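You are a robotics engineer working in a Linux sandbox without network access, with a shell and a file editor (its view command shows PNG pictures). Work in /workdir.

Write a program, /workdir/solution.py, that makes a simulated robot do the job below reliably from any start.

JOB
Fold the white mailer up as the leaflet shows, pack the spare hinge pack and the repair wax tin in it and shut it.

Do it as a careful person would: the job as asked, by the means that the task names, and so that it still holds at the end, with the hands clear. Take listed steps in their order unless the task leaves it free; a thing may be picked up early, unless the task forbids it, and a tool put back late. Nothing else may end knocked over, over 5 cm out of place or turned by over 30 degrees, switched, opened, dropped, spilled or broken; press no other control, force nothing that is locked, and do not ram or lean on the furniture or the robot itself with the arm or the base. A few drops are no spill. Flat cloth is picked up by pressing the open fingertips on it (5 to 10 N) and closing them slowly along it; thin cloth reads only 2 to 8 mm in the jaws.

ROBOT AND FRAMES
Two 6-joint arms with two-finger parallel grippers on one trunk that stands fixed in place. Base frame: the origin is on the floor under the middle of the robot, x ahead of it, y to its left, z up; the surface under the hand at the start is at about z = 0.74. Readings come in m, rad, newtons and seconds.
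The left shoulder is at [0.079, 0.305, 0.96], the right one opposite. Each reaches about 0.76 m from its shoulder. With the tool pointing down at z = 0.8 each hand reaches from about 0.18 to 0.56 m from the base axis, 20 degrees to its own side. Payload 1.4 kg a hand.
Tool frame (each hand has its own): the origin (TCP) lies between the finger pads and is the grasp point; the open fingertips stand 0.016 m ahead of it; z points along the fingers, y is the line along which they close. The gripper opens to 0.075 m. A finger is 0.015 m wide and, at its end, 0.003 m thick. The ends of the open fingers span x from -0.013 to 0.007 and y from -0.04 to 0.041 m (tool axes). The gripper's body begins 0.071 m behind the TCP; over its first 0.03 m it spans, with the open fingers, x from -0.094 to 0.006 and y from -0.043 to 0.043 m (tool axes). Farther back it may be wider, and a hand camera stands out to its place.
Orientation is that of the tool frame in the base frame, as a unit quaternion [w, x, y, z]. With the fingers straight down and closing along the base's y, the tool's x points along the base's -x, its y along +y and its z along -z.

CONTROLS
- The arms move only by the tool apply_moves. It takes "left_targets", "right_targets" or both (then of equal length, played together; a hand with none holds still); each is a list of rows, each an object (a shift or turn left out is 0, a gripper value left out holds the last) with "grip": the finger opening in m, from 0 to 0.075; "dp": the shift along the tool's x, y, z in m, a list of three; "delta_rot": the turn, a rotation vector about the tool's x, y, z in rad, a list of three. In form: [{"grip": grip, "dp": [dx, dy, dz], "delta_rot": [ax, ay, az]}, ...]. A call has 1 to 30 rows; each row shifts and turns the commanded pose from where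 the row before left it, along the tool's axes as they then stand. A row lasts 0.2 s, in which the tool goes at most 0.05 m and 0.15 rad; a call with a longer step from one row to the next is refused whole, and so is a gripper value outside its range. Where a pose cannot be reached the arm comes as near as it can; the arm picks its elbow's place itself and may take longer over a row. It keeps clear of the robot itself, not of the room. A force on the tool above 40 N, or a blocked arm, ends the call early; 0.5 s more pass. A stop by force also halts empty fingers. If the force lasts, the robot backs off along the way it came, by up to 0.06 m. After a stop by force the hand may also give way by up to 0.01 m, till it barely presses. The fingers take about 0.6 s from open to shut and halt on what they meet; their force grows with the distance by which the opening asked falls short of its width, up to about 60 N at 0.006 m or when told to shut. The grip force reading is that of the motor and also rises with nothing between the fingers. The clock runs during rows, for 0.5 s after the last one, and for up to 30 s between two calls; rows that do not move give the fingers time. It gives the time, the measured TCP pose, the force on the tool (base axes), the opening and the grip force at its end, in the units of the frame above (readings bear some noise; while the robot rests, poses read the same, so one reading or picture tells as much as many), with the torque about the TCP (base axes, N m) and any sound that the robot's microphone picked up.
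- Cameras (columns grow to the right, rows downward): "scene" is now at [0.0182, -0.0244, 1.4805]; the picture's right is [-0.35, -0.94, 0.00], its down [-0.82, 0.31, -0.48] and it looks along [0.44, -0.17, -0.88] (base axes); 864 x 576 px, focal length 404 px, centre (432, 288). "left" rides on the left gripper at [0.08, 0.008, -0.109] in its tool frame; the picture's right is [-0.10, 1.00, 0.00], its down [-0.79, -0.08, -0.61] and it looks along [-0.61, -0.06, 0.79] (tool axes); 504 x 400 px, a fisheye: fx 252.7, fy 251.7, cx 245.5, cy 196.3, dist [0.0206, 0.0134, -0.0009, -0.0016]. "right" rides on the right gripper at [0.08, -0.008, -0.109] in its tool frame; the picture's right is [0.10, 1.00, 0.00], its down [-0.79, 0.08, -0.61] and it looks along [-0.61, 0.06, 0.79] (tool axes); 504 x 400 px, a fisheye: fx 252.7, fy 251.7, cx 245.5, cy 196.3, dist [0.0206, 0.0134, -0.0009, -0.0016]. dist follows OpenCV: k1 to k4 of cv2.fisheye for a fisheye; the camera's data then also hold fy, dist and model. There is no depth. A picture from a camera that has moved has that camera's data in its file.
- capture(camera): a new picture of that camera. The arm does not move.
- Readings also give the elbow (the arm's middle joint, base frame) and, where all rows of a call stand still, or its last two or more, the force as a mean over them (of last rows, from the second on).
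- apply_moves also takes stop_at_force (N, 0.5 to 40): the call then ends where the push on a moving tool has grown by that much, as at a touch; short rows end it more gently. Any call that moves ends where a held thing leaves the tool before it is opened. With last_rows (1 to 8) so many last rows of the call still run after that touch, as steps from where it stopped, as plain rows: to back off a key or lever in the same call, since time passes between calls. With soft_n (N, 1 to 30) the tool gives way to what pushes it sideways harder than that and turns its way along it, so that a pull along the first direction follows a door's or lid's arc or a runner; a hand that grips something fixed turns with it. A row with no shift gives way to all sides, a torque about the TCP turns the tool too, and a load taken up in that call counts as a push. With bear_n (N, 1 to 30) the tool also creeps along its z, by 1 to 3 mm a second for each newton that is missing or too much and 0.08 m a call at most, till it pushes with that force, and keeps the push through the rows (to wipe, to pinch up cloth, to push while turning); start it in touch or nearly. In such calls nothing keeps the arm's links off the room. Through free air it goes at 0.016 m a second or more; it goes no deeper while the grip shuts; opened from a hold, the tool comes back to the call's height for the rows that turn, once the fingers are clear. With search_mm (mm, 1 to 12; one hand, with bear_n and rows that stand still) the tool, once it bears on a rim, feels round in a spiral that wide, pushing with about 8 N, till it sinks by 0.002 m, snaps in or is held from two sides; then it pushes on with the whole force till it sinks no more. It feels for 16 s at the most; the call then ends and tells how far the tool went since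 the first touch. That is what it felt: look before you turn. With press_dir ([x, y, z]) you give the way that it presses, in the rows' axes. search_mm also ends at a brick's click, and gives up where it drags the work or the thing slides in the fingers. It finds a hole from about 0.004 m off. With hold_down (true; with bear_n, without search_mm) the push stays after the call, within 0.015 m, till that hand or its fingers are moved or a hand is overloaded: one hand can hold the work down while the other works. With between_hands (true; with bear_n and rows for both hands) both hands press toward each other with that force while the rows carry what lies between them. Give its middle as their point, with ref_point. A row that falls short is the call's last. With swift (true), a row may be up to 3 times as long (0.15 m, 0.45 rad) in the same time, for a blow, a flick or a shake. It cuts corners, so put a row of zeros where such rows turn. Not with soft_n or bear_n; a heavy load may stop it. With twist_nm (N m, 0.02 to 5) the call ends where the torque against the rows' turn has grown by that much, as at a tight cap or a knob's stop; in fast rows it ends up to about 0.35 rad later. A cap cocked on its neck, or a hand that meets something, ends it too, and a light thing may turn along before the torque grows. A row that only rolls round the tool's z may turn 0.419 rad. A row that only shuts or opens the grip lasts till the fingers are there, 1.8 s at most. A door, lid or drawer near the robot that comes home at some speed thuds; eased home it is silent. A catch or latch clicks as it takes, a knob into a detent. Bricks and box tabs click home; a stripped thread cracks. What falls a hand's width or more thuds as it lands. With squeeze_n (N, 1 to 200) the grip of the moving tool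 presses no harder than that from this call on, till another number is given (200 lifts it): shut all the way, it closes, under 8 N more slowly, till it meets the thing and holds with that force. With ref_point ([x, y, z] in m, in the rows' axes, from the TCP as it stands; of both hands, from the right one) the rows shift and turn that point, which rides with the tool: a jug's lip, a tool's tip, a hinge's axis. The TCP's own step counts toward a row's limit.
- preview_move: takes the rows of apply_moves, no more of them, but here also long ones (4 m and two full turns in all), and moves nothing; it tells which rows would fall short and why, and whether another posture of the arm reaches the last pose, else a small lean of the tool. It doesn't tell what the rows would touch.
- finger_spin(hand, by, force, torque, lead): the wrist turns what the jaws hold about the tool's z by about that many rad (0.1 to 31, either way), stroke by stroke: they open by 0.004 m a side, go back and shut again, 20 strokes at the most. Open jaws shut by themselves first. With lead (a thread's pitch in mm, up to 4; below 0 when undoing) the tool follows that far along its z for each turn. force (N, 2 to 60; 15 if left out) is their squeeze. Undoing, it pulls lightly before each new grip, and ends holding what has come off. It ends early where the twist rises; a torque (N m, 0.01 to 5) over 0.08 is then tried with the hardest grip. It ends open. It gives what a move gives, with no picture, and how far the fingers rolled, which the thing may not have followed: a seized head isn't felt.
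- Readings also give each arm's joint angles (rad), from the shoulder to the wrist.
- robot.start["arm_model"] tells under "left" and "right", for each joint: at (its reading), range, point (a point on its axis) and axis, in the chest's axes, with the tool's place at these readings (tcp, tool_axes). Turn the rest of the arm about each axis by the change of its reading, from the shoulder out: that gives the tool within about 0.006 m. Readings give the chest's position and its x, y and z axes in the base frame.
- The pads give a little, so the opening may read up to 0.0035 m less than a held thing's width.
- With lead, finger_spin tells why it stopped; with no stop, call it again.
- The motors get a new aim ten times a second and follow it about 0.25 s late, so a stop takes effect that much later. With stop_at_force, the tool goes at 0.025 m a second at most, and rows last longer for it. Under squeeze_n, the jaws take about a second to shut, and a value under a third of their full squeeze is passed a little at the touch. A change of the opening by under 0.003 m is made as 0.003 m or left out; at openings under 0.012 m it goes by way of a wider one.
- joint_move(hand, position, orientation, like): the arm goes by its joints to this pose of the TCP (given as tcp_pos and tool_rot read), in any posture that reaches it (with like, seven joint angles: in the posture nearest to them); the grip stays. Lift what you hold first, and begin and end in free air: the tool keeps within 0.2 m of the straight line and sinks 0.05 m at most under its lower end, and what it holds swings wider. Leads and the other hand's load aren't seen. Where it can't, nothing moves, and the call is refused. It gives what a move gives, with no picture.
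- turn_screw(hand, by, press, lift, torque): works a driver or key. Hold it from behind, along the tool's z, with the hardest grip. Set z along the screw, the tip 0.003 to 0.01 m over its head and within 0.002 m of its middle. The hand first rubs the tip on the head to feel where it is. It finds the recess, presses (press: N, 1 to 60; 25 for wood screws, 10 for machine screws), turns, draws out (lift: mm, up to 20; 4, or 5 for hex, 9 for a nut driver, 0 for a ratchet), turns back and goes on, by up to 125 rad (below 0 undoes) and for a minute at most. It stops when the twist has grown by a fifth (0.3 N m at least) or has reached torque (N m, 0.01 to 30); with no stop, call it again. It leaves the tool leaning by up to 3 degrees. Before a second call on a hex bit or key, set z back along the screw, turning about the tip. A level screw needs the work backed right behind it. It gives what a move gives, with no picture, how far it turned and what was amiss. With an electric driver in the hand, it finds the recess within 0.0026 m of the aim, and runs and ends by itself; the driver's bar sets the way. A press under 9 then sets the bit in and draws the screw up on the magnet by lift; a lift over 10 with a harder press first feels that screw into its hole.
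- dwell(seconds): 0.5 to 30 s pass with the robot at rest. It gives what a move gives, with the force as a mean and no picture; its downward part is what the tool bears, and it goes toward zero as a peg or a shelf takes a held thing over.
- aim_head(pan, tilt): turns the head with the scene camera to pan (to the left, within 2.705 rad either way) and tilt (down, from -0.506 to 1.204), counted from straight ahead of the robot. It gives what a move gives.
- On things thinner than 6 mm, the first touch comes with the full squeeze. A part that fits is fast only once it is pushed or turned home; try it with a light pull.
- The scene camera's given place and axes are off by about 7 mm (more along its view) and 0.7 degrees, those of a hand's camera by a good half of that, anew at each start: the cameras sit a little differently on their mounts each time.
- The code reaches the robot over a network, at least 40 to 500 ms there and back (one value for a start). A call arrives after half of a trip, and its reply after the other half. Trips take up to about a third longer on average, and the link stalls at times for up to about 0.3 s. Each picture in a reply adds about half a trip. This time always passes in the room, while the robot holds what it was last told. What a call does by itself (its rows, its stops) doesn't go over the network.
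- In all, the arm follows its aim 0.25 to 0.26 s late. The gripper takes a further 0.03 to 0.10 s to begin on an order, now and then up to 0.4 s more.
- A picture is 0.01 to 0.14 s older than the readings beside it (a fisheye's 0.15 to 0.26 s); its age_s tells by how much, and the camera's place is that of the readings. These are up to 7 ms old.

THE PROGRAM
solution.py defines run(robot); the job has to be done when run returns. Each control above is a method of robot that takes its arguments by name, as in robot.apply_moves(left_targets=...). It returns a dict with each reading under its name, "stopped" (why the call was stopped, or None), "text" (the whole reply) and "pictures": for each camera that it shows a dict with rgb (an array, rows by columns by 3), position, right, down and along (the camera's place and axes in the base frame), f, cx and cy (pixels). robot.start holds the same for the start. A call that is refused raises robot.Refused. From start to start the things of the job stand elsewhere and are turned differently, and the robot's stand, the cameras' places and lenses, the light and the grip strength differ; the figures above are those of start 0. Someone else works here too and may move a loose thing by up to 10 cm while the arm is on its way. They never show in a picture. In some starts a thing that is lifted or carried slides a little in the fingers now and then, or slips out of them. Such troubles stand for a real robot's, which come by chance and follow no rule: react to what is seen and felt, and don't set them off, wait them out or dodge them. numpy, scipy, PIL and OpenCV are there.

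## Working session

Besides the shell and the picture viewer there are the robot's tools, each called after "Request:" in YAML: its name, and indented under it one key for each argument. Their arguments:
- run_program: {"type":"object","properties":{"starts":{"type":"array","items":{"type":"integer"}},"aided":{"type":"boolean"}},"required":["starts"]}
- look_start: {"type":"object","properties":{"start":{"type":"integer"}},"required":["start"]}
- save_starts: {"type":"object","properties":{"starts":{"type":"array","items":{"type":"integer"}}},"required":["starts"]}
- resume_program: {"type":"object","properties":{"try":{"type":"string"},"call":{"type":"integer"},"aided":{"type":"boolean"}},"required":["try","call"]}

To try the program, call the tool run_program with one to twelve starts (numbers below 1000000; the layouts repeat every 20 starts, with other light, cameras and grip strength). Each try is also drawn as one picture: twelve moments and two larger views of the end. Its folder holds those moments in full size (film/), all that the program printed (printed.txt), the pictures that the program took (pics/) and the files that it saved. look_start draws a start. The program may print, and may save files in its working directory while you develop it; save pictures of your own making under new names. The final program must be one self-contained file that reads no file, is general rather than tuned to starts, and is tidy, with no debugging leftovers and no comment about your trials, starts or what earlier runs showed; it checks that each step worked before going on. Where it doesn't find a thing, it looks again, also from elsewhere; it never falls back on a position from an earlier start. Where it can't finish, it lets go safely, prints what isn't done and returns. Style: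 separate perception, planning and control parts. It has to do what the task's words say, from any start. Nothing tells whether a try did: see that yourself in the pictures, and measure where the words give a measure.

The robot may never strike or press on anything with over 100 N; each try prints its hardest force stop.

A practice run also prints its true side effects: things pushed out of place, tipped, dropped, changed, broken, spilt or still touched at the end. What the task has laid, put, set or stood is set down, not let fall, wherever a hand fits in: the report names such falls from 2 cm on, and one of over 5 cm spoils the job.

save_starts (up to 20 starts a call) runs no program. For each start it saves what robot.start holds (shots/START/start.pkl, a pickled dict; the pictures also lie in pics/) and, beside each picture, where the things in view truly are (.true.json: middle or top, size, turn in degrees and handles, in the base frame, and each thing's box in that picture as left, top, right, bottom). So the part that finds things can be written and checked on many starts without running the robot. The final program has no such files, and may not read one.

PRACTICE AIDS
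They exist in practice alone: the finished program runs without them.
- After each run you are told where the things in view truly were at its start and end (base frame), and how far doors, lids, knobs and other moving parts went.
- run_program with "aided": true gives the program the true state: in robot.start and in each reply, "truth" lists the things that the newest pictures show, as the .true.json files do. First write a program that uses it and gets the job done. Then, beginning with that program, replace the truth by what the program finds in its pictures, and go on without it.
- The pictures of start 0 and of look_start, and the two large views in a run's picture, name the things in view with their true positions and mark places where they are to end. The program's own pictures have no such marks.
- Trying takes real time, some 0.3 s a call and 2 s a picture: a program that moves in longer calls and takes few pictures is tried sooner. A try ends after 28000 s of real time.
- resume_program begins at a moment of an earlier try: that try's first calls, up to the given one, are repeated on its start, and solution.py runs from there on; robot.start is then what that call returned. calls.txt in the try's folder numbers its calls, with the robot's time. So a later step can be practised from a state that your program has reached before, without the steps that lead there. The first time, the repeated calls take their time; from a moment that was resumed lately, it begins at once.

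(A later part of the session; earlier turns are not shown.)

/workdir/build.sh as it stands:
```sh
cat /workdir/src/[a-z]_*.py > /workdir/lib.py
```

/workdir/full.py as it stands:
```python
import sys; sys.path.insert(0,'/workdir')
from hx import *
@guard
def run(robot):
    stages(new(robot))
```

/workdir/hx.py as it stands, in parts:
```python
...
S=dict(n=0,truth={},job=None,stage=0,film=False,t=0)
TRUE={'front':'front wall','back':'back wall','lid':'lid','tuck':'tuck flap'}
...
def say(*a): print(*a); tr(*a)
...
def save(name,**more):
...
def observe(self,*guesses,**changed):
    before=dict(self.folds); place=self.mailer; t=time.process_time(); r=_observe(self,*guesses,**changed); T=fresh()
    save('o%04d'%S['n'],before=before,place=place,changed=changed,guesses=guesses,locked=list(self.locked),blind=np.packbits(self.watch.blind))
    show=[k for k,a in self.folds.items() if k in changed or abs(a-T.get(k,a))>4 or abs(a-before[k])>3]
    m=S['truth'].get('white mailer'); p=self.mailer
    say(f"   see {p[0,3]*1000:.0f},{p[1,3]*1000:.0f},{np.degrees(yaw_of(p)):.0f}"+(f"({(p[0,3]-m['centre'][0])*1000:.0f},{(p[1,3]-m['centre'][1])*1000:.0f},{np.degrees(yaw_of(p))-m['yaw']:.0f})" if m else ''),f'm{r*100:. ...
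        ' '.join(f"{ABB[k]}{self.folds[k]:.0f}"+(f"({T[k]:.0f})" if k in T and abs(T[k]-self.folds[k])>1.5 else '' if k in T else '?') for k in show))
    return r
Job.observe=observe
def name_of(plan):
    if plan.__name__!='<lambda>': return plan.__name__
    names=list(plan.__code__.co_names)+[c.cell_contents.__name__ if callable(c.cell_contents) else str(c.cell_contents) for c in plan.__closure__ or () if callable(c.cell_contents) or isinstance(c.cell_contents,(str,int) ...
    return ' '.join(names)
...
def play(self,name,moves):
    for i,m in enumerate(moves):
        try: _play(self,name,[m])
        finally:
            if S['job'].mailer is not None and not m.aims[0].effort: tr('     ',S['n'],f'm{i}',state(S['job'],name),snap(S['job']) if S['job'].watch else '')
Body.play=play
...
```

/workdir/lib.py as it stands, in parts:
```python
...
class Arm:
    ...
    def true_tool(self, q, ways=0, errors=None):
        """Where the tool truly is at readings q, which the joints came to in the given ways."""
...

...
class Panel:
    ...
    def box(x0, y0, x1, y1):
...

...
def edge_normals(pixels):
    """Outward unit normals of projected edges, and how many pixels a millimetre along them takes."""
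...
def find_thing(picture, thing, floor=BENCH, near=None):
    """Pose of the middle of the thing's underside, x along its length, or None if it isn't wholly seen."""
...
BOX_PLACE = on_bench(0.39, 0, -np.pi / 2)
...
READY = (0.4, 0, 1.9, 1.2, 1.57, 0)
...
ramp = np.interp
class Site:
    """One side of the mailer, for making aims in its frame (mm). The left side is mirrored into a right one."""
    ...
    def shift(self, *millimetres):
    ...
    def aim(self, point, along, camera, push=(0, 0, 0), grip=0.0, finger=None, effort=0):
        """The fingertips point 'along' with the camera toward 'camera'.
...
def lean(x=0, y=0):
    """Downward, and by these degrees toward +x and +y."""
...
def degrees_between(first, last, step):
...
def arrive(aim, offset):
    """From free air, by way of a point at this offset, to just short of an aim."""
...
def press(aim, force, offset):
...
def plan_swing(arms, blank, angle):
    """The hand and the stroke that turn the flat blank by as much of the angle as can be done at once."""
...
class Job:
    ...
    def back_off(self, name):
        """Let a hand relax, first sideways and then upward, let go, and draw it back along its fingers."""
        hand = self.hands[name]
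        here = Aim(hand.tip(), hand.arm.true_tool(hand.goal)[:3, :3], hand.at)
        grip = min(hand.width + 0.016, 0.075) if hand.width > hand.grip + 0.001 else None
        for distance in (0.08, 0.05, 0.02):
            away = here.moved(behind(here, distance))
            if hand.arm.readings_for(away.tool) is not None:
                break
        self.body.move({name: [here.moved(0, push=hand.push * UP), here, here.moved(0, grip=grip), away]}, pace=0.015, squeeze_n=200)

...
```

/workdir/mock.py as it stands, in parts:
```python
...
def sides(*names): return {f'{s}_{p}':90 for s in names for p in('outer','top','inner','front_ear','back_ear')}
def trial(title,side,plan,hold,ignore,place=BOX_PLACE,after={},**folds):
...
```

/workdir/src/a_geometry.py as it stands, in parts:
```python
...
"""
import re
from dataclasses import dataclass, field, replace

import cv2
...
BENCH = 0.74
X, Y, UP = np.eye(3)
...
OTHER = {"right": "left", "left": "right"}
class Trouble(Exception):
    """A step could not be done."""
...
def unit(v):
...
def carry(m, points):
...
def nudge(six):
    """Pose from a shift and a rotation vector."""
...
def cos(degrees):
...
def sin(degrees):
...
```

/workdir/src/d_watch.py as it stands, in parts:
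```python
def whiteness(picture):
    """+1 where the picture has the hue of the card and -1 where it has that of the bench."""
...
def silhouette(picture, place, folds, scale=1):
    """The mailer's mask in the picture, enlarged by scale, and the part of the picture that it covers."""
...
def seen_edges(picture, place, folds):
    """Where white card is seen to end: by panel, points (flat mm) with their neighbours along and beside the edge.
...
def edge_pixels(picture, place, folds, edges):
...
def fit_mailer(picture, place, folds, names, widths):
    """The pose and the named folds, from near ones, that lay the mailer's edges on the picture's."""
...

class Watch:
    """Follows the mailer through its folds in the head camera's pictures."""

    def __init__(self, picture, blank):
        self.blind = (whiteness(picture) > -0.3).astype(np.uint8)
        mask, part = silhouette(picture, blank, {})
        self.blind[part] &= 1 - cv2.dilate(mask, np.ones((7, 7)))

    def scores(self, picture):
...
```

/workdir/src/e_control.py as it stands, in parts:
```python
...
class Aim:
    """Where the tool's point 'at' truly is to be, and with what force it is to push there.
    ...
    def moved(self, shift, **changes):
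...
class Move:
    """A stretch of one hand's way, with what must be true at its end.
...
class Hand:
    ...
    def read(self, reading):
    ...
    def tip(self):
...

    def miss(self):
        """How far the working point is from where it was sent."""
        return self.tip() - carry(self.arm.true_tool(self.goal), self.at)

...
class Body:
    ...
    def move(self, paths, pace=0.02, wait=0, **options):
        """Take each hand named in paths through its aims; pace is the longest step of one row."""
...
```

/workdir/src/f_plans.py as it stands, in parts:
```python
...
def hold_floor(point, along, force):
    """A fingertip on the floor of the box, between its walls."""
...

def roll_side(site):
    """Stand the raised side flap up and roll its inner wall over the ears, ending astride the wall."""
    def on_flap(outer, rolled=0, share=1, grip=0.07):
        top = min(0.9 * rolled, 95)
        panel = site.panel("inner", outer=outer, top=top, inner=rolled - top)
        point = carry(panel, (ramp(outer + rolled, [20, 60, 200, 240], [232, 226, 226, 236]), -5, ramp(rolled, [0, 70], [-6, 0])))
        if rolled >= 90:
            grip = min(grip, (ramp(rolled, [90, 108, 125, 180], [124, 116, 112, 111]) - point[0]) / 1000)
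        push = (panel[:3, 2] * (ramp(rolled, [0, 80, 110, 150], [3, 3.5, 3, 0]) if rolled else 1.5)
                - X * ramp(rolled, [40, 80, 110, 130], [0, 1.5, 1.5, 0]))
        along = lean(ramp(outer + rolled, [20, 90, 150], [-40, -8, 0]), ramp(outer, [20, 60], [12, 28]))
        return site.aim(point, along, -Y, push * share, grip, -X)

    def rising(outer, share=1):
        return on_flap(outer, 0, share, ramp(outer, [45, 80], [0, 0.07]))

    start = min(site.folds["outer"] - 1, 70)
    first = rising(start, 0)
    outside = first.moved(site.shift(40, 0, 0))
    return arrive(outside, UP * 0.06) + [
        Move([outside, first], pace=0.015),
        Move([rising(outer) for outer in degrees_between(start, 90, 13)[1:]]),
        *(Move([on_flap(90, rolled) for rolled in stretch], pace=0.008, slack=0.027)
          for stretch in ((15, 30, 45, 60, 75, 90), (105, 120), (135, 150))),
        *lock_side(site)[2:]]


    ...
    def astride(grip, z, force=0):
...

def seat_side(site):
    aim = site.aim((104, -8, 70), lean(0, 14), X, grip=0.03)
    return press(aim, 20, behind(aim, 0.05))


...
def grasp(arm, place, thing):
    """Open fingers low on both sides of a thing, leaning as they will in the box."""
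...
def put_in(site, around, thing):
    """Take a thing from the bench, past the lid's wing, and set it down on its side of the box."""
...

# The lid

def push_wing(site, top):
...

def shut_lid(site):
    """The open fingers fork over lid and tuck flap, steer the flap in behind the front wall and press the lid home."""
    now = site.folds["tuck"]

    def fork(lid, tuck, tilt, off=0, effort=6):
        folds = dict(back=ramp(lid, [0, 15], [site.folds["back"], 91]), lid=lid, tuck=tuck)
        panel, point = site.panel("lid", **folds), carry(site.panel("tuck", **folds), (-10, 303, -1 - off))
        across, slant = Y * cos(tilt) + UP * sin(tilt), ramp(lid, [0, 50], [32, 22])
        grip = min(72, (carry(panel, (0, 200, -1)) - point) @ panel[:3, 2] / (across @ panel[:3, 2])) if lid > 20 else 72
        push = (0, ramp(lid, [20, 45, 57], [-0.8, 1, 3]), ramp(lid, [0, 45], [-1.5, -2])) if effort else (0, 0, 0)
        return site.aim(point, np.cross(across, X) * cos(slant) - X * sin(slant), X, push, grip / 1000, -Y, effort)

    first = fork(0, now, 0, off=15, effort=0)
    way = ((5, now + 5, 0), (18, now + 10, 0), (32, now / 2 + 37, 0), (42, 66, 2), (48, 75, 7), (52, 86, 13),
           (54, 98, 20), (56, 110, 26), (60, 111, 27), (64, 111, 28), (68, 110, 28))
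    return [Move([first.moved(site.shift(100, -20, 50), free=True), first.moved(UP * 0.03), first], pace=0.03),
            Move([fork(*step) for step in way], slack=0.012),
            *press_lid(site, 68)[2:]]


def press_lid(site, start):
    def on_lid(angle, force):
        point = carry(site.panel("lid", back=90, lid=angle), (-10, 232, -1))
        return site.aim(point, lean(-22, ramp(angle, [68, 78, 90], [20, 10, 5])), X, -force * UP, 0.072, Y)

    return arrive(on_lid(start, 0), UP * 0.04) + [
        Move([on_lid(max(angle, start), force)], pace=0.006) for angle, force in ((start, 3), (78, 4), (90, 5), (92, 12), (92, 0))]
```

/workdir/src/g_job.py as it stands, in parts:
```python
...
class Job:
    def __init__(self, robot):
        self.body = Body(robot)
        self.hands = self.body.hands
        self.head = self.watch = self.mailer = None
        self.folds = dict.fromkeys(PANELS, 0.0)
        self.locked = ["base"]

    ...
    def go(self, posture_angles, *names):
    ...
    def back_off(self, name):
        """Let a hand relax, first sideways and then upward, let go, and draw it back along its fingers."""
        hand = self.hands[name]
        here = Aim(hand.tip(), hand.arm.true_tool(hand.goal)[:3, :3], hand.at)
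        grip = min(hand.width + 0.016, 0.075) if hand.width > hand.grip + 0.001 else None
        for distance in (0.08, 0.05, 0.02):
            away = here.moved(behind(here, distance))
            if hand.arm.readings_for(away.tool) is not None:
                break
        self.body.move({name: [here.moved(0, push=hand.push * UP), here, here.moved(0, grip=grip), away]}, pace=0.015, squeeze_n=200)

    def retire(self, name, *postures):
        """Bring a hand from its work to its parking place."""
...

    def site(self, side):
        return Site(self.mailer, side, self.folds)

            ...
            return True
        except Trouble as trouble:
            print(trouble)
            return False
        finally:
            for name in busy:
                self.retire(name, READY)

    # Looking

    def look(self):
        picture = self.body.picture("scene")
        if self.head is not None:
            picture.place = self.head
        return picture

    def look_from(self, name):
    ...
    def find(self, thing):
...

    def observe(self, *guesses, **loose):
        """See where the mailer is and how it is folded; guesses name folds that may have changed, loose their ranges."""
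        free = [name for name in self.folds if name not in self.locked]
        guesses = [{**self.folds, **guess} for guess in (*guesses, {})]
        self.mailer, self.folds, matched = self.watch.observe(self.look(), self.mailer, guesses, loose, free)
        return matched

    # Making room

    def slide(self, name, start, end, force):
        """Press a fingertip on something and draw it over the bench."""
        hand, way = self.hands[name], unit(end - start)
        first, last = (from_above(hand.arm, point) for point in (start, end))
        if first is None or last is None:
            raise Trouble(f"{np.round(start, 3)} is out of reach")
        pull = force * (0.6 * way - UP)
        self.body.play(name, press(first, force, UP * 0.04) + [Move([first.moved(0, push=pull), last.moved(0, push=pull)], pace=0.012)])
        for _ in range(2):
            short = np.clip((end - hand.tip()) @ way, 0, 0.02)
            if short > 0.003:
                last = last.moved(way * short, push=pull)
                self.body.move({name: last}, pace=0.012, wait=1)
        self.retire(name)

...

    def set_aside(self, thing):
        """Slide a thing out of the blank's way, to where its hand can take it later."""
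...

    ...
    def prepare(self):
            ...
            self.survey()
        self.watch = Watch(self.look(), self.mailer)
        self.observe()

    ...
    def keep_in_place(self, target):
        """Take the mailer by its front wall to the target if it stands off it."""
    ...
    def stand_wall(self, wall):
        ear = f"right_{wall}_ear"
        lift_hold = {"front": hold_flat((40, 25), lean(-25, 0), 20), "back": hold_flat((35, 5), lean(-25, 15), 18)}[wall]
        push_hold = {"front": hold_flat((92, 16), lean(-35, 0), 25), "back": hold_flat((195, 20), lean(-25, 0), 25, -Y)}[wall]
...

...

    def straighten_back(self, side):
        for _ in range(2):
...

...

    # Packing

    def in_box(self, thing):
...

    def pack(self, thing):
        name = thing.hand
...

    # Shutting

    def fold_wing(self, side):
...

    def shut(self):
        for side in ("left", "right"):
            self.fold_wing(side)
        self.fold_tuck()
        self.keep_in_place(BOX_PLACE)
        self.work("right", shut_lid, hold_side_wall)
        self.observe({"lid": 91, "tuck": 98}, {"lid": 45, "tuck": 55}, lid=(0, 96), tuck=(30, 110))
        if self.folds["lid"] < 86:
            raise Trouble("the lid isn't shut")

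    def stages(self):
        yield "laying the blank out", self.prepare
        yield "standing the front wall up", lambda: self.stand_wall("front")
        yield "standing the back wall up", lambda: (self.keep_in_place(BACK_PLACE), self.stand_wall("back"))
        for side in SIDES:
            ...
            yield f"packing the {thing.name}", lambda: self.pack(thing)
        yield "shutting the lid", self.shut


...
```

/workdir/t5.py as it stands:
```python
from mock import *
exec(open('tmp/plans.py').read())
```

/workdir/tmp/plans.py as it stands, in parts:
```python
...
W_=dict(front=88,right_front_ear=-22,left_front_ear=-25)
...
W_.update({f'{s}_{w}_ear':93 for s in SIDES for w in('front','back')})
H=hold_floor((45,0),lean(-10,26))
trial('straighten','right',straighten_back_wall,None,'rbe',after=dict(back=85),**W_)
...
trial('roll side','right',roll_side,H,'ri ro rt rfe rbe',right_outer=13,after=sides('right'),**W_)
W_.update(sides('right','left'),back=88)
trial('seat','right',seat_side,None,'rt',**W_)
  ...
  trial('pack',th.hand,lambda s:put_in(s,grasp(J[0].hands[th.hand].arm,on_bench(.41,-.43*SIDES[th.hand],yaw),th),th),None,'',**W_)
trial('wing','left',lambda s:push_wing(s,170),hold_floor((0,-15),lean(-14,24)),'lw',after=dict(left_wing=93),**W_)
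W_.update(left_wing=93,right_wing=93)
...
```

```bash
cd /workdir && python - <<'E'
p='src/f_plans.py'; s=open(p).read()
old=s[s.index("def roll_side(site):"):s.index("def seat_side")]
new='''def astride(site, grip, z, force=0):
    """The fingers on both sides of a rolled side, the outer one flat against it."""
    return site.aim((110 - max(grip, 0.009) * 500, -5, z), lean(0, 28), -Y, -force * UP, grip)


def roll_side(site):
    """Stand the raised side flap up and roll its inner wall over the ears, ending astride the wall."""
    def on_flap(outer, rolled, share=1):
        top, slope = min(0.9 * rolled, 95), outer + rolled
        panel = site.panel("inner", outer=outer, top=top, inner=rolled - top)
        point = carry(panel, (ramp(slope, [20, 60, 200, 240], [232, 226, 226, 236]), -5, ramp(rolled, [0, 70], [-6, 0])))
        grip = ramp(slope, [45, 80], [0, 70])
        if rolled >= 90:
            grip = min(grip, ramp(rolled, [90, 108, 125, 180], [124, 116, 112, 111]) + 65 * cos(outer) - point[0])
        push = (panel[:3, 2] * (ramp(rolled, [0, 80, 110, 150], [3, 3.5, 3, 0]) if rolled else 1.5)
                - X * ramp(rolled, [40, 80, 110, 130], [0, 1.5, 1.5, 0]))
        along = lean(ramp(slope, [20, 90, 150], [-40, -8, 0]), ramp(slope, [20, 60], [12, 28]))
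        return site.aim(point, along, -Y, push * share, grip / 1000, -X)

    start, bent = min(site.folds["outer"] - 1, 70), site.folds["top"] + site.folds["inner"]
    bent = min(bent, 110) if bent > 25 else 0
    first, facing = on_flap(start, bent, 0), max(start + bent, 90)
    outside = first.moved(site.shift(40 * sin(facing), 0, -40 * cos(facing)))
    return arrive(outside, UP * ramp(facing, [90, 130], [0.06, 0.02])) + [
        Move([outside, first], pace=0.015),
        Move([on_flap(outer, bent) for outer in degrees_between(start, 90, 13)[1:]]),
        *(Move([on_flap(90, max(rolled, bent)) for rolled in stretch], pace=0.008, slack=0.027)
          for stretch in ((15, 30, 45, 60, 75, 90), (105, 120), (135, 150))),
        Move([astride(site, 0.032, 12)], pace=0.004)]


def pinch_side(site):
    """From astride a rolled side, pinch it shut; then hold it lightly and draw its tabs down into their slots."""
    return [Move([astride(site, 0.006, 12), astride(site, 0, 13)], pace=0.002, wait=2, jaws=(0.006, 0.0105)),
            Move([astride(site, 0, 17)], wait=3, squeeze=12),
            Move([astride(site, 0, 15, 18)], pace=0.005, wait=2, squeeze=12),
            Move([astride(site, 0, 15)], squeeze=12)]


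def lock_side(site):
    def around(z):
        return astride(site, 0.036, z).moved(site.shift(8, 0, 0))

    return arrive(around(75), UP * 0.025) + [Move([around(15)], slack=0.02), *pinch_side(site)]


'''
s=s.replace(old,new)
old=s[s.index("def shut_lid(site):"):s.index("def press_lid")]
new='''def shut_lid(site):
    """The open fingers fork over lid and tuck flap, steer the flap in behind the front wall and press the lid home."""
    def fork(lid, tuck, off=0, effort=6):
        folds = dict(back=ramp(lid, [0, 15], [site.folds["back"], 91]), lid=lid, tuck=tuck)
        panel, point = site.panel("lid", **folds), carry(site.panel("tuck", **folds), (-10, 303, -1 - off))
        tilt, slant = ramp(tuck, [62, 75, 110], [0, 7, 27]), ramp(lid, [0, 50], [32, 22])
        across = Y * cos(tilt) + UP * sin(tilt)
        grip = min(72, (carry(panel, (0, 200, -1)) - point) @ panel[:3, 2] / (across @ panel[:3, 2])) if lid > 20 and effort else 72
        push = (0, ramp(lid, [20, 45, 57], [-0.8, 1, 3]), ramp(lid, [0, 45], [-1.5, -2])) if effort else (0, 0, 0)
        return site.aim(point, np.cross(across, X) * cos(slant) - X * sin(slant), X, push, grip / 1000, -Y, effort)

    lid, tuck = site.folds["lid"], site.folds["tuck"]
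    first = fork(lid, tuck, off=15, effort=0)
    way = ((5, tuck + 5), (18, tuck + 10), (32, tuck / 2 + 37), (42, 66), (48, 75), (52, 86),
           (54, 98), (56, 110), (60, 111), (64, 111), (68, 110))
    return [Move([first.moved(site.shift(100, -20, 50), free=True), first.moved(UP * 0.03), first], pace=0.03),
            Move([fork(*step) for step in way if step[0] > min(lid, 45) and step[1] > tuck], slack=0.012),
            *press_lid(site, 68)[2:]]


'''
s=s.replace(old,new)
s=s.replace('''# The lid
''','''def put_aside(site):
    """Set what the hand holds down on the bench, beside the box."""
    def over(x, z, force=0, grip=0.0):
        return site.aim((x, -20, z), lean(0, 28), -Y, -force * UP, grip)

    return [Move([over(230, 110), over(260, 30)], pace=0.02, squeeze=12), Move([over(260, 7, 2)], pace=0.005, squeeze=12),
            Move([over(260, 7, grip=0.075)], wait=3)]


# The lid
''')
s+='''

def side_view(site):
    """The hand's camera looks across the box, where a lid that stands ajar shows against the bench."""
    return [Move([site.aim((215, -20, 75), lean(-5, 15), X, grip=0.075).moved(0, free=True)], pace=0.04, wait=3)]
'''
s=s.rstrip()+"\n\n\n"
s=s.replace("(92, 0))]\n\n\n\n\ndef","(92, 0))]\n\n\ndef")
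open(p,'w').write(s)

p='src/d_watch.py'; s=open(p).read()
old=s[s.index("class Watch:"):]
new='''def blind_spots(picture, blank):
    """Where the picture is as white as the card, but isn't the flat blank."""
    blind = (whiteness(picture) > -0.3).astype(np.uint8)
    mask, part = silhouette(picture, blank, {})
    blind[part] &= 1 - cv2.dilate(mask, np.ones((7, 7)))
    return blind


def match_measures(picture, blind):
    """Two measures of how well a pose with its folds suits the picture: by the silhouette, and by the dark cut edges."""
    white = cv2.resize((whiteness(picture) * (1 - blind)).astype(np.float32), None, fx=3, fy=3)
    darker = 1 - picture.blue / cv2.morphologyEx(picture.blue, cv2.MORPH_CLOSE, np.ones((5, 5)))
    ridge = np.clip(cv2.dilate(gaussian_filter(darker, 0.6), np.ones((2, 2))) / 0.2, 0, 1)

    def covered(place, folds):
        mask, part = silhouette(picture, place, folds, 3)
        return np.sum(white[part] * mask) / 9

    def lined(place, folds):
        edges, dark = seen_edges(picture, place, folds)
        pixels = edge_pixels(picture, place, folds, edges)[:, dark]
        normals, scale = edge_normals(pixels)
        found = map_coordinates(ridge, (pixels[0] + 0.7 * normals + 0.5).T[::-1], order=1)
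        return 12 * scale @ (found - 0.4)

    return covered, lined


def follow_mailer(picture, blind, place, guesses, loose, free):
    """The mailer's pose and folds, and the share of its edges that were found.

    guesses are folds that it may have now, loose gives the ranges of those in doubt, and free names all that can move.
    """
    covered, lined = match_measures(picture, blind)

    def score(state):
        return covered(*state) + lined(*state)

    def slide(place, folds):
        ways = [sign * way for way in np.diag([1, 1, 0, 0, 0, 6])[[0, 1, 5]] for sign in (1, -1)]
        best, step = covered(place, folds), 0.016
        while step > 0.0009:
            near = [place @ nudge(way * step) for way in ways]
            values = [covered(moved, folds) for moved in near]
            if max(values) > best:
                best, place = max(values), near[np.argmax(values)]
            else:
                step /= 2
        return place, folds

    def scan(place, folds):
        for name, (low, high) in loose.items():
            place, folds = max(((place, {**folds, name: a}) for a in np.arange(low, high + 1, 3.0)), key=score)
        return place, folds

    state = max((slide(place, folds) for folds in (*guesses, scan(place, guesses[0])[1])), key=score)
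    for _ in range(2):
        *state, matched = fit_mailer(picture, *scan(*slide(*state)), free, (2, 1.5, 1, 1))
    return *state, matched


'''
s=s.replace(old,new); open(p,'w').write(s)

p='src/a_geometry.py'; s=open(p).read()
s=s.replace("import re\n","import re\nfrom contextlib import ExitStack, contextmanager\n"); open(p,'w').write(s)

p='src/g_job.py'; s=open(p).read()
def rep(a,b,c=None):
    global s
    if c is None:
        assert a in s,a; s=s.replace(a,b)
    else: s=s.replace(s[s.index(a):s.index(b)],c)
rep("self.head = self.watch = self.mailer = None","self.head = self.blind = self.mailer = None")
rep("    def site(self, side):","    # Looking",'''    @contextmanager
    def using(self, name, *way_back):
        """Whatever befalls a hand's work, the hand is parked afterwards; pictures then tell what was achieved."""
        try:
            yield
        except Trouble as trouble:
            print(trouble)
        finally:
            self.retire(name, *way_back)

    def site(self, side):
        return Site(self.mailer, side, self.folds)

    def work(self, side, plan, hold=None, finish=None):
        """One hand follows a plan while the other holds the mailer; the finish is done with the mailer let go."""
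        with ExitStack() as busy:
            for name, make in ((OTHER[side], hold), (side, plan)):
                if make:
                    busy.enter_context(self.using(name, READY))
                    self.go(READY, name)
                    self.body.play(name, make(self.site(name)))
            if finish:
                self.back_off(OTHER[side])
                self.body.play(side, finish(self.site(side)))

''')
rep("    def observe(self,","    # Making room",'''    def observe(self, *guesses, **loose):
        """See where the mailer is and how it is folded; guesses name folds that may have changed, loose their ranges."""
        free = [name for name in self.folds if name not in self.locked]
        guesses = [{**self.folds, **guess} for guess in (*guesses, {})]
        self.mailer, self.folds, matched = follow_mailer(self.look(), self.blind, self.mailer, guesses, loose, free)
        return matched

    def observe_lid(self):
        """From above, a lid that stands ajar looks much like a shut one; so a hand looks from the side."""
        guesses = [{**self.folds, "back": 90, "lid": lid, "tuck": tuck} for lid, tuck in ((90, 98), (70, 108), (48, 58), (0, 45))]
        self.observe(*guesses)
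        with self.using("right", READY):
            self.go(READY, "right")
            self.body.play("right", side_view(self.site("right")))
            picture = self.look_from("right")
            dark = picture.blue < 0.4 * np.percentile(picture.blue, 95)
            self.folds = follow_mailer(picture, dark, self.mailer, guesses, dict(lid=(0, 93), tuck=(30, 110)), ["lid", "tuck"])[1]

''')
rep("        self.body.play(name, press(first, force","    def set_aside",'''        with self.using(name):
            self.body.play(name, press(first, force, UP * 0.04) + [Move([first.moved(0, push=pull), last.moved(0, push=pull)], pace=0.012)])
            for _ in range(2):
                short = np.clip((end - hand.tip()) @ way, 0, 0.02)
                if short > 0.003:
                    last = last.moved(way * short, push=pull)
                    self.body.move({name: last}, pace=0.012, wait=1)

    def swing_blank(self, angle):
        name, aims = plan_swing({name: hand.arm for name, hand in self.hands.items()}, self.mailer, angle)
        back = unit(aims[-2].point - aims[-1].point) * 0.008
        with self.using(name):
            self.body.play(name, arrive(aims[0], UP * 0.04) + [Move([aims[0].moved(0, push=-2 * UP)] + aims[1:], pace=0.012),
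                                                               Move([aims[-1].moved(back, push=np.zeros(3))], wait=0)])

''')
rep("self.watch = Watch(self.look(), self.mailer)","self.blind = blind_spots(self.look(), self.mailer)")
rep('''        ear = f"right_{wall}_ear"\n''','')
rep("    def straighten_back(self, side):","    # Packing",'''    def straighten_back(self):
        for _ in range(2):
            if self.folds["back"] < 83:
                self.work("left", straighten_back_wall)
                self.observe({"back": 86}, back=(60, 100))

    def fold_side(self, side):
        outer, top, inner = (f"{side}_{part}" for part in ("outer", "top", "inner"))
        hold, clicks = hold_floor((45, 0), lean(-10, 26), 18), self.body.clicks
        for _ in range(7):
            if self.folds[outer] > 80:
                break
            if side == "right":
                self.straighten_back()
            self.keep_in_place(BOX_PLACE)
            if self.folds[outer] < 9:
                self.work(side, lift_side, hold)
                self.observe({outer: 14}, **{outer: (0, 45)})
            else:
                self.work(side, roll_side, hold, finish=pinch_side)
                self.observe({outer: 90, top: 84, inner: 96}, *({outer: 50, top: 55, inner: angle} for angle in (52, 25, 5)),
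                             {outer: 45, top: 3, inner: 3}, **{outer: (0, 90), inner: (0, 105)})
        else:
            raise Trouble(f"the {side} side doesn't stay rolled")
        walls = [outer, top, inner, f"{side}_front_ear", f"{side}_back_ear"]
        self.folds.update(dict.fromkeys(walls, 90.0))
        self.locked += walls
        for _ in range(3):
            self.work(side, seat_side)
            self.observe()
            if self.body.clicks - clicks >= 2:
                return
            self.work(side, lock_side)
            self.observe()
        raise Trouble(f"the {side} side's tabs didn't click home")

''')
rep("    def pack(self, thing):","    # Shutting",'''    def fetch(self, thing, place):
        """Take a thing into the box, once the hand's own camera has seen it lie still."""
        name, hand = thing.hand, self.hands[thing.hand]
        for _ in range(3):
            around = grasp(hand.arm, place, thing)
            self.body.move({name: around.moved(UP * 0.05, free=True)}, pace=0.04, wait=2)
            before, place = place, find_thing(self.look_from(name), thing, near=place[:3, 3])
            if place is None:
                raise Trouble(f"the {thing.name} is no longer under the hand")
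            if np.linalg.norm(place[:3, 3] - before[:3, 3]) < 0.012:
                break
        try:
            self.body.play(name, put_in(self.site(name), around, thing))
        except Trouble:
            if hand.width > hand.grip + 0.01 and hand.tip()[2] > BENCH + 0.02:
                site = self.site(name)
                rise = UP * (BENCH + 0.11 - hand.tip()[2])
                self.body.move({name: hand.here().moved(rise)}, squeeze_n=12)
                self.body.play(name, put_aside(site))
            raise

    def pack(self, thing):
        for _ in range(4):
            self.keep_in_place(BOX_PLACE)
            place = self.find(thing)
            with self.using(thing.hand, READY):
                self.fetch(thing, place)
            self.observe()
            if self.in_box(thing):
                return
        raise Trouble(f"the {thing.name} isn't in the mailer")

''')
rep("    def shut(self):","    def stages(self):",'''    def shut(self):
        for _ in range(4):
            if self.folds["lid"] < 20:
                self.keep_in_place(BOX_PLACE)
            if self.folds["lid"] > 60:
                self.work("right", lambda site: press_lid(site, min(self.folds["lid"], 85)))
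            else:
                self.work("right", shut_lid, hold_side_wall)
            self.observe_lid()
            if self.folds["lid"] > 86:
                return
        raise Trouble("the lid doesn't stay shut")

''')
rep('''        yield "shutting the lid", self.shut
''','''        for side in ("left", "right"):
            yield f"folding the lid's {side} wing in", lambda: self.fold_wing(side)
        yield "bending the tuck flap", self.fold_tuck
        yield "shutting the lid", self.shut
''')
rep("        here = Aim(hand.tip(), hand.arm.true_tool(hand.goal)[:3, :3], hand.at)\n","        here = hand.here()\n")
open(p,'w').write(s)
p='src/e_control.py'; s=open(p).read()
rep("    def miss(self):",'''    def here(self):
        return Aim(self.tip(), self.arm.true_tool(self.goal)[:3, :3], self.at)

    def miss(self):''')
open(p,'w').write(s)
p='hx.py'; s=open(p).read()
rep("blind=np.packbits(self.watch.blind)","blind=np.packbits(self.blind)")
rep("if S['job'].watch else ''","if S['job'].blind is not None else ''")
rep("def name_of(plan):",'''_lid=Job.observe_lid
def observe_lid(self):
    _lid(self); save('s%04d'%S['n'],place=self.mailer,cam=S.get('cam')); say(f"   side L{self.folds['lid']:.0f} T{self.folds['tuck']:.0f}",{k:round(v) for k,v in ((k,S['truth'].get(TRUE[k],{}).get('now',-1)) for k in ('lid','tuck'))})
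Job.observe_lid=observe_lid
_from=Job.look_from
def look_from(self,name):
    p=_from(self,name); S['cam']=p.place; return p
Job.look_from=look_from
def name_of(plan):''')
open(p,'w').write(s)
p='tmp/plans.py'; s=open(p).read()
rep("lean(-10,26))","lean(-10,26),18)"); rep("lean(-14,24))","lean(-14,24),20)")
rep("W_.update(sides('right','left'),back=88)","trial('reroll','right',roll_side,H,'ri ro rt rfe rbe',right_outer=50,right_top=56,right_inner=50,after=sides('right'),**W_)\ntrial('reroll2','right',roll_side,H,'ri ro rt rfe rbe',right_outer=46,right_top=45,right_inner=5,after=sides('right'),**W_)\nW_.update(sides('right','left'),back=88)")
s+="trial('reshut','right',shut_lid,hold_side_wall,'T L lw rw',tuck=58,lid=48,after=dict(lid=91,tuck=98),**W_)\ntrial('view','right',side_view,None,'',tuck=98,lid=90,**W_)\ntrial('aside','right',put_aside,None,'',**W_)\n"
open(p,'w').write(s)
E
sh build.sh; cat t5.py t6.py | head -70; python t6.py "roll side" reroll reroll2 lock shut reshut view aside; python t5.py "roll side" reroll reroll2 lock shut reshut view aside
```

```text
from mock import *
exec(open('tmp/plans.py').read())
from mc import *
exec(open('tmp/plans.py').read())
roll side    lplate=21(m0) rplate=25(out)
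reroll       lplate=21(m0) rplate=25(out)
reroll2      lplate=21(m0) rplate=25(out)
lock         rplate=25(out)
shut         lplate=24(m2) rlean=13(m0)
reshut       lplate=24(m2)
view         
aside        rplate=6(out)
roll side
    back_off | r:rfe=0(f38@0/9) r:rbe=4(f38@0/9) r:ro=-3(f38@0/9) r:rt=-2(f38@3/9) r:ri=3(f38@0/9)
reroll
    back_off | r:rfe=0(f38@0/9) r:rbe=4(f38@0/9) r:ro=-3(f38@0/9) r:rt=-2(f38@3/9) r:ri=3(f38@0/9)
reroll2
    back_off | r:rfe=0(f38@0/9) r:rbe=4(f38@0/9) r:ro=-3(f38@0/9) r:rt=-2(f38@3/9) r:ri=3(f38@0/9)
lock
    m2 | r:rfe=9(f38@5/7)
    m3 | r:rfe=-5(f38@9/10) r:rbe=1(f38@9/10)
    m4 | r:rfe=-5(f38@0/1) r:rbe=5(f38@0/1)
    m5 | r:rfe=-5(f38@0/5) r:rbe=3(f38@3/5)
    m6 | r:rfe=-5(f38@0/5) r:rbe=3(f38@0/5)
    back_off | r:rfe=-5(f38@0/9) r:rbe=4(f38@0/9) r:ro=-8(f38@0/9) r:rt=-6(f38@3/9) r:ri=-8(f38@0/9)
shut
    m0 | rq=5(q4)
    back_off | r:L=-4(f4@0/9)
reshut
    back_off | r:L=-4(f4@0/9)
view
aside
    back_off | rplate=21
```

```bash
cd /workdir && python - <<'E'
def rep(a,b,c=None):
    global s
    if c is None:
        assert a in s,a; s=s.replace(a,b)
    else: s=s.replace(s[s.index(a):s.index(b)],c)
p='src/g_job.py'; s=open(p).read()
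rep("pace=0.015, squeeze_n=200)","pace=0.015)")
open(p,'w').write(s)
p='src/f_plans.py'; s=open(p).read()
rep("return site.aim((x, -20, z), lean(0, 28), -Y, -force * UP, grip)","return site.aim((x, ramp(z, [30, 110], [20, -20]), z), lean(0, 28), -Y, -force * UP, grip)")
open(p,'w').write(s)
E
sh build.sh; python t6.py aside; python -m pyflakes lib.py 2>&1 | head; cp full.py solution.py
```

```text
aside        
python3.13: No module named pyflakes
```

Request:
run_program:
  starts: [15,7,0]
  aided: true

```text
start 15: the program ran to its end; ended at 1466 s after 678 calls; force stops 1, the hardest at 40 N; side effects: none; picture: runs/068_start15/film.png
truly, at the start (base frame, m): white mailer middle [0.412, -0.143, 0.741], turned -120.0 degrees; spare hinge pack middle [0.57, 0.234, 0.75], turned -9.0 degrees; white mailer inside top [0.415, -0.145, 0.743], turned -120.0 degrees; repair wax tin middle [0.539, -0.463, 0.749], turned 162.0 degrees; white mailer right inner wall middle [0.306, -0.326, 0.741], turned to 0.0 degrees (shut 90.0, open 0.0); white mailer right wall top middle [0.324, -0.296, 0.741], turned to 0.0 degrees (shut 90.0, open 0.0); white mailer right outer wall middle [0.342, -0.265, 0.741], turned to 0.0 degrees (shut 90.0, open 0.0); white mailer right back ear middle [0.429, -0.308, 0.741], turned to 0.0 degrees (shut 90.0, open 0.0); white mailer right front ear middle [0.26, -0.211, 0.741], turned to -0.0 degrees (shut 90.0, open 0.0); white mailer right lid wing middle [0.523, -0.347, 0.741], turned to 0.0 degrees (shut 90.0, open 0.0)
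truly, at the end (base frame, m): white mailer middle [0.392, 0.002, 0.741], turned -90.0 degrees; spare hinge pack middle [0.409, 0.433, 0.75], turned 5.0 degrees; white mailer inside top [0.396, 0.002, 0.743], turned -90.0 degrees; repair wax tin middle [0.399, -0.42, 0.749], turned 161.0 degrees; white mailer right front ear middle [0.354, -0.103, 0.774], turned to 89.6 degrees (shut 90.0, open 0.0); white mailer right wall top middle [0.392, -0.103, 0.807], turned to 90.0 degrees (shut 90.0, open 0.0); white mailer right lid wing middle [0.463, -0.119, 0.873], turned to 0.7 degrees (shut 90.0, open 0.0); white mailer right outer wall middle [0.392, -0.106, 0.774], turned to 89.6 degrees (shut 90.0, open 0.0)
truly, parts that move: white mailer right inner wall turns from 90 (shut) to 0 (open) degrees: 0 at the start, -0.3 to 106.8 on the way, 89.3 at the end; white mailer right wall top turns from 90 (shut) to 0 (open) degrees: 0 at the start, -0.5 to 99.1 on the way, 90 at the end; white mailer right outer wall turns from 90 (shut) to 0 (open) degrees: 0 at the start, -7.5 to 90.4 on the way, 89.6 at the end; white mailer right back ear turns from 90 (shut) to 0 (open) degrees: 0 at the start, -28.3 to 171.8 on the way, 89.6 at the end; white mailer right front ear turns from 90 (shut) to 0 (open) degrees: -0 at the start, -66.2 to 170.5 on the way, 89.6 at the end; white mailer right lid wing turns from 90 (shut) to 0 (open) degrees: 0 at the start, 0 to 10.9 on the way, 0.7 at the end; white mailer front wall turns from 90 (shut) to 0 (open) degrees: 0 at the start, 0 to 158 on the way, 88 at the end; white mailer back wall turns from 90 (shut) to 0 (open) degrees: -0 at the start, -0 to 148.6 on the way, 88 at the end

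start 7: the program ran to its end; ended at 1368 s after 645 calls; force stops 0; side effects: none; picture: runs/068_start7/film.png
truly, at the start (base frame, m): white mailer middle [0.348, -0.082, 0.741], turned -80.0 degrees; spare hinge pack middle [0.376, 0.283, 0.75], turned 69.0 degrees; white mailer inside top [0.352, -0.081, 0.743], turned -80.0 degrees; repair wax tin middle [0.483, -0.503, 0.749], turned -126.0 degrees; white mailer right front ear middle [0.274, -0.231, 0.741], turned to -0.0 degrees (shut 90.0, open 0.0); white mailer right outer wall middle [0.371, -0.221, 0.741], turned to 0.0 degrees (shut 90.0, open 0.0); white mailer right wall top middle [0.377, -0.256, 0.741], turned to 0.0 degrees (shut 90.0, open 0.0); white mailer right inner wall middle [0.383, -0.291, 0.741], turned to 0.0 degrees (shut 90.0, open 0.0); white mailer left wall top middle [0.318, 0.093, 0.741], turned to 0.0 degrees (shut 90.0, open 0.0); white mailer left outer wall middle [0.324, 0.057, 0.741], turned to 0.0 degrees (shut 90.0, open 0.0); white mailer left front ear middle [0.229, 0.035, 0.741], turned to -0.0 degrees (shut 90.0, open 0.0); white mailer left inner wall middle [0.313, 0.127, 0.741], turned to 0.0 degrees (shut 90.0, open 0.0); white mailer right back ear middle [0.467, -0.199, 0.741], turned to 0.0 degrees (shut 90.0, open 0.0); white mailer front wall middle [0.25, -0.098, 0.741], turned to 0.0 degrees (shut 90.0, open 0.0); white mailer left back ear middle [0.422, 0.067, 0.741], turned to 0.0 degrees (shut 90.0, open 0.0); white mailer back wall middle [0.446, -0.065, 0.741], turned to -0.0 degrees (shut 90.0, open 0.0)
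truly, at the end (base frame, m): white mailer middle [0.364, 0.063, 0.741], turned -97.0 degrees; spare hinge pack middle [0.366, 0.126, 0.753], turned -21.0 degrees; white mailer inside top [0.368, 0.063, 0.743], turned -97.0 degrees; repair wax tin middle [0.364, 0.015, 0.752], turned -107.0 degrees; white mailer left lid wing middle [0.422, 0.154, 0.874], turned to 88.2 degrees (shut 90.0, open 0.0); white mailer left wall top middle [0.378, 0.168, 0.807], turned to 87.4 degrees (shut 90.0, open 0.0); white mailer left outer wall middle [0.378, 0.171, 0.774], turned to 89.6 degrees (shut 90.0, open 0.0); white mailer left inner wall middle [0.377, 0.164, 0.775], turned to 92.4 degrees (shut 90.0, open 0.0); white mailer tuck flap middle [0.437, 0.054, 0.965], turned to -0.2 degrees (shut 90.0, open 0.0)
truly, parts that move: white mailer right front ear turns from 90 (shut) to 0 (open) degrees: -0 at the start, -55.6 to 171.4 on the way, 89.6 at the end; white mailer right outer wall turns from 90 (shut) to 0 (open) degrees: 0 at the start, -8.5 to 90.4 on the way, 89.6 at the end; white mailer right wall top turns from 90 (shut) to 0 (open) degrees: 0 at the start, -0.3 to 99.4 on the way, 90.3 at the end; white mailer right inner wall turns from 90 (shut) to 0 (open) degrees: 0 at the start, -0.1 to 106.7 on the way, 89 at the end; white mailer left wall top turns from 90 (shut) to 0 (open) degrees: 0 at the start, -1.5 to 98.8 on the way, 87.4 at the end; white mailer left outer wall turns from 90 (shut) to 0 (open) degrees: 0 at the start, -0.3 to 90.4 on the way, 89.6 at the end; white mailer left front ear turns from 90 (shut) to 0 (open) degrees: -0 at the start, -55.2 to 169.5 on the way, 89.6 at the end; white mailer left inner wall turns from 90 (shut) to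 0 (open) degrees: 0 at the start, -1.2 to 107.2 on the way, 92.4 at the end

start 0: the program ran to its end; ended at 1463 s after 638 calls; force stops 3, the hardest at 45 N; side effects: none; picture: runs/068_start0/film.png
truly, at the start (base frame, m): white mailer middle [0.388, -0.162, 0.741], turned -52.0 degrees; spare hinge pack middle [0.351, 0.258, 0.75], turned 98.0 degrees; white mailer inside top [0.391, -0.16, 0.743], turned -52.0 degrees; repair wax tin middle [0.471, -0.55, 0.749], turned -140.0 degrees; white mailer front wall middle [0.309, -0.223, 0.741], turned to 0.0 degrees (shut 90.0, open 0.0); white mailer right front ear middle [0.392, -0.329, 0.741], turned to -0.0 degrees (shut 90.0, open 0.0); white mailer right outer wall middle [0.474, -0.274, 0.741], turned to 0.0 degrees (shut 90.0, open 0.0); white mailer right wall top middle [0.495, -0.303, 0.741], turned to 0.0 degrees (shut 90.0, open 0.0); white mailer left front ear middle [0.228, -0.115, 0.741], turned to -0.0 degrees (shut 90.0, open 0.0); white mailer right inner wall middle [0.517, -0.331, 0.741], turned to 0.0 degrees (shut 90.0, open 0.0); white mailer left outer wall middle [0.302, -0.051, 0.741], turned to 0.0 degrees (shut 90.0, open 0.0); white mailer back wall middle [0.466, -0.102, 0.741], turned to -0.0 degrees (shut 90.0, open 0.0); white mailer right back ear middle [0.547, -0.21, 0.741], turned to 0.0 degrees (shut 90.0, open 0.0); white mailer left wall top middle [0.28, -0.022, 0.741], turned to 0.0 degrees (shut 90.0, open 0.0); white mailer left back ear middle [0.383, 0.004, 0.741], turned to 0.0 degrees (shut 90.0, open 0.0); white mailer left inner wall middle [0.258, 0.006, 0.741], turned to 0.0 degrees (shut 90.0, open 0.0)
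truly, at the end (base frame, m): white mailer middle [0.399, 0.003, 0.741], turned -89.0 degrees; spare hinge pack middle [0.423, 0.434, 0.75], turned 111.0 degrees; white mailer inside top [0.403, 0.003, 0.743], turned -89.0 degrees; repair wax tin middle [0.404, -0.416, 0.749], turned -132.0 degrees; white mailer left inner wall middle [0.397, 0.215, 0.743], turned to 1.0 degrees (shut 90.0, open 0.0); white mailer left wall top middle [0.397, 0.18, 0.742], turned to 0.9 degrees (shut 90.0, open 0.0); white mailer right wall top middle [0.401, -0.146, 0.796], turned to 41.6 degrees (shut 90.0, open 0.0); white mailer left front ear middle [0.359, 0.115, 0.774], turned to 75.9 degrees (shut 90.0, open 0.0); white mailer left outer wall middle [0.397, 0.144, 0.742], turned to 0.0 degrees (shut 90.0, open 0.0); white mailer right inner wall middle [0.4, -0.116, 0.811], turned to 65.3 degrees (shut 90.0, open 0.0)
truly, parts that move: white mailer front wall turns from 90 (shut) to 0 (open) degrees: 0 at the start, 0 to 154 on the way, 88 at the end; white mailer right front ear turns from 90 (shut) to 0 (open) degrees: -0 at the start, -52.9 to 170.4 on the way, 92.6 at the end; white mailer right outer wall turns from 90 (shut) to 0 (open) degrees: 0 at the start, -6.3 to 90.4 on the way, 51.4 at the end; white mailer right wall top turns from 90 (shut) to 0 (open) degrees: 0 at the start, -0.4 to 98.9 on the way, 41.6 at the end; white mailer left front ear turns from 90 (shut) to 0 (open) degrees: -0 at the start, -52.5 to 172 on the way, 75.9 at the end; white mailer right inner wall turns from 90 (shut) to 0 (open) degrees: 0 at the start, -0.2 to 111 on the way, 65.3 at the end; white mailer left outer wall turns from 90 (shut) to 0 (open) degrees: 0 at the start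, -0.4 to 4.1 on the way, 0 at the end; white mailer back wall turns from 90 (shut) to 0 (open) degrees: -0 at the start, -0 to 149.1 on the way, 85.5 at the end
```

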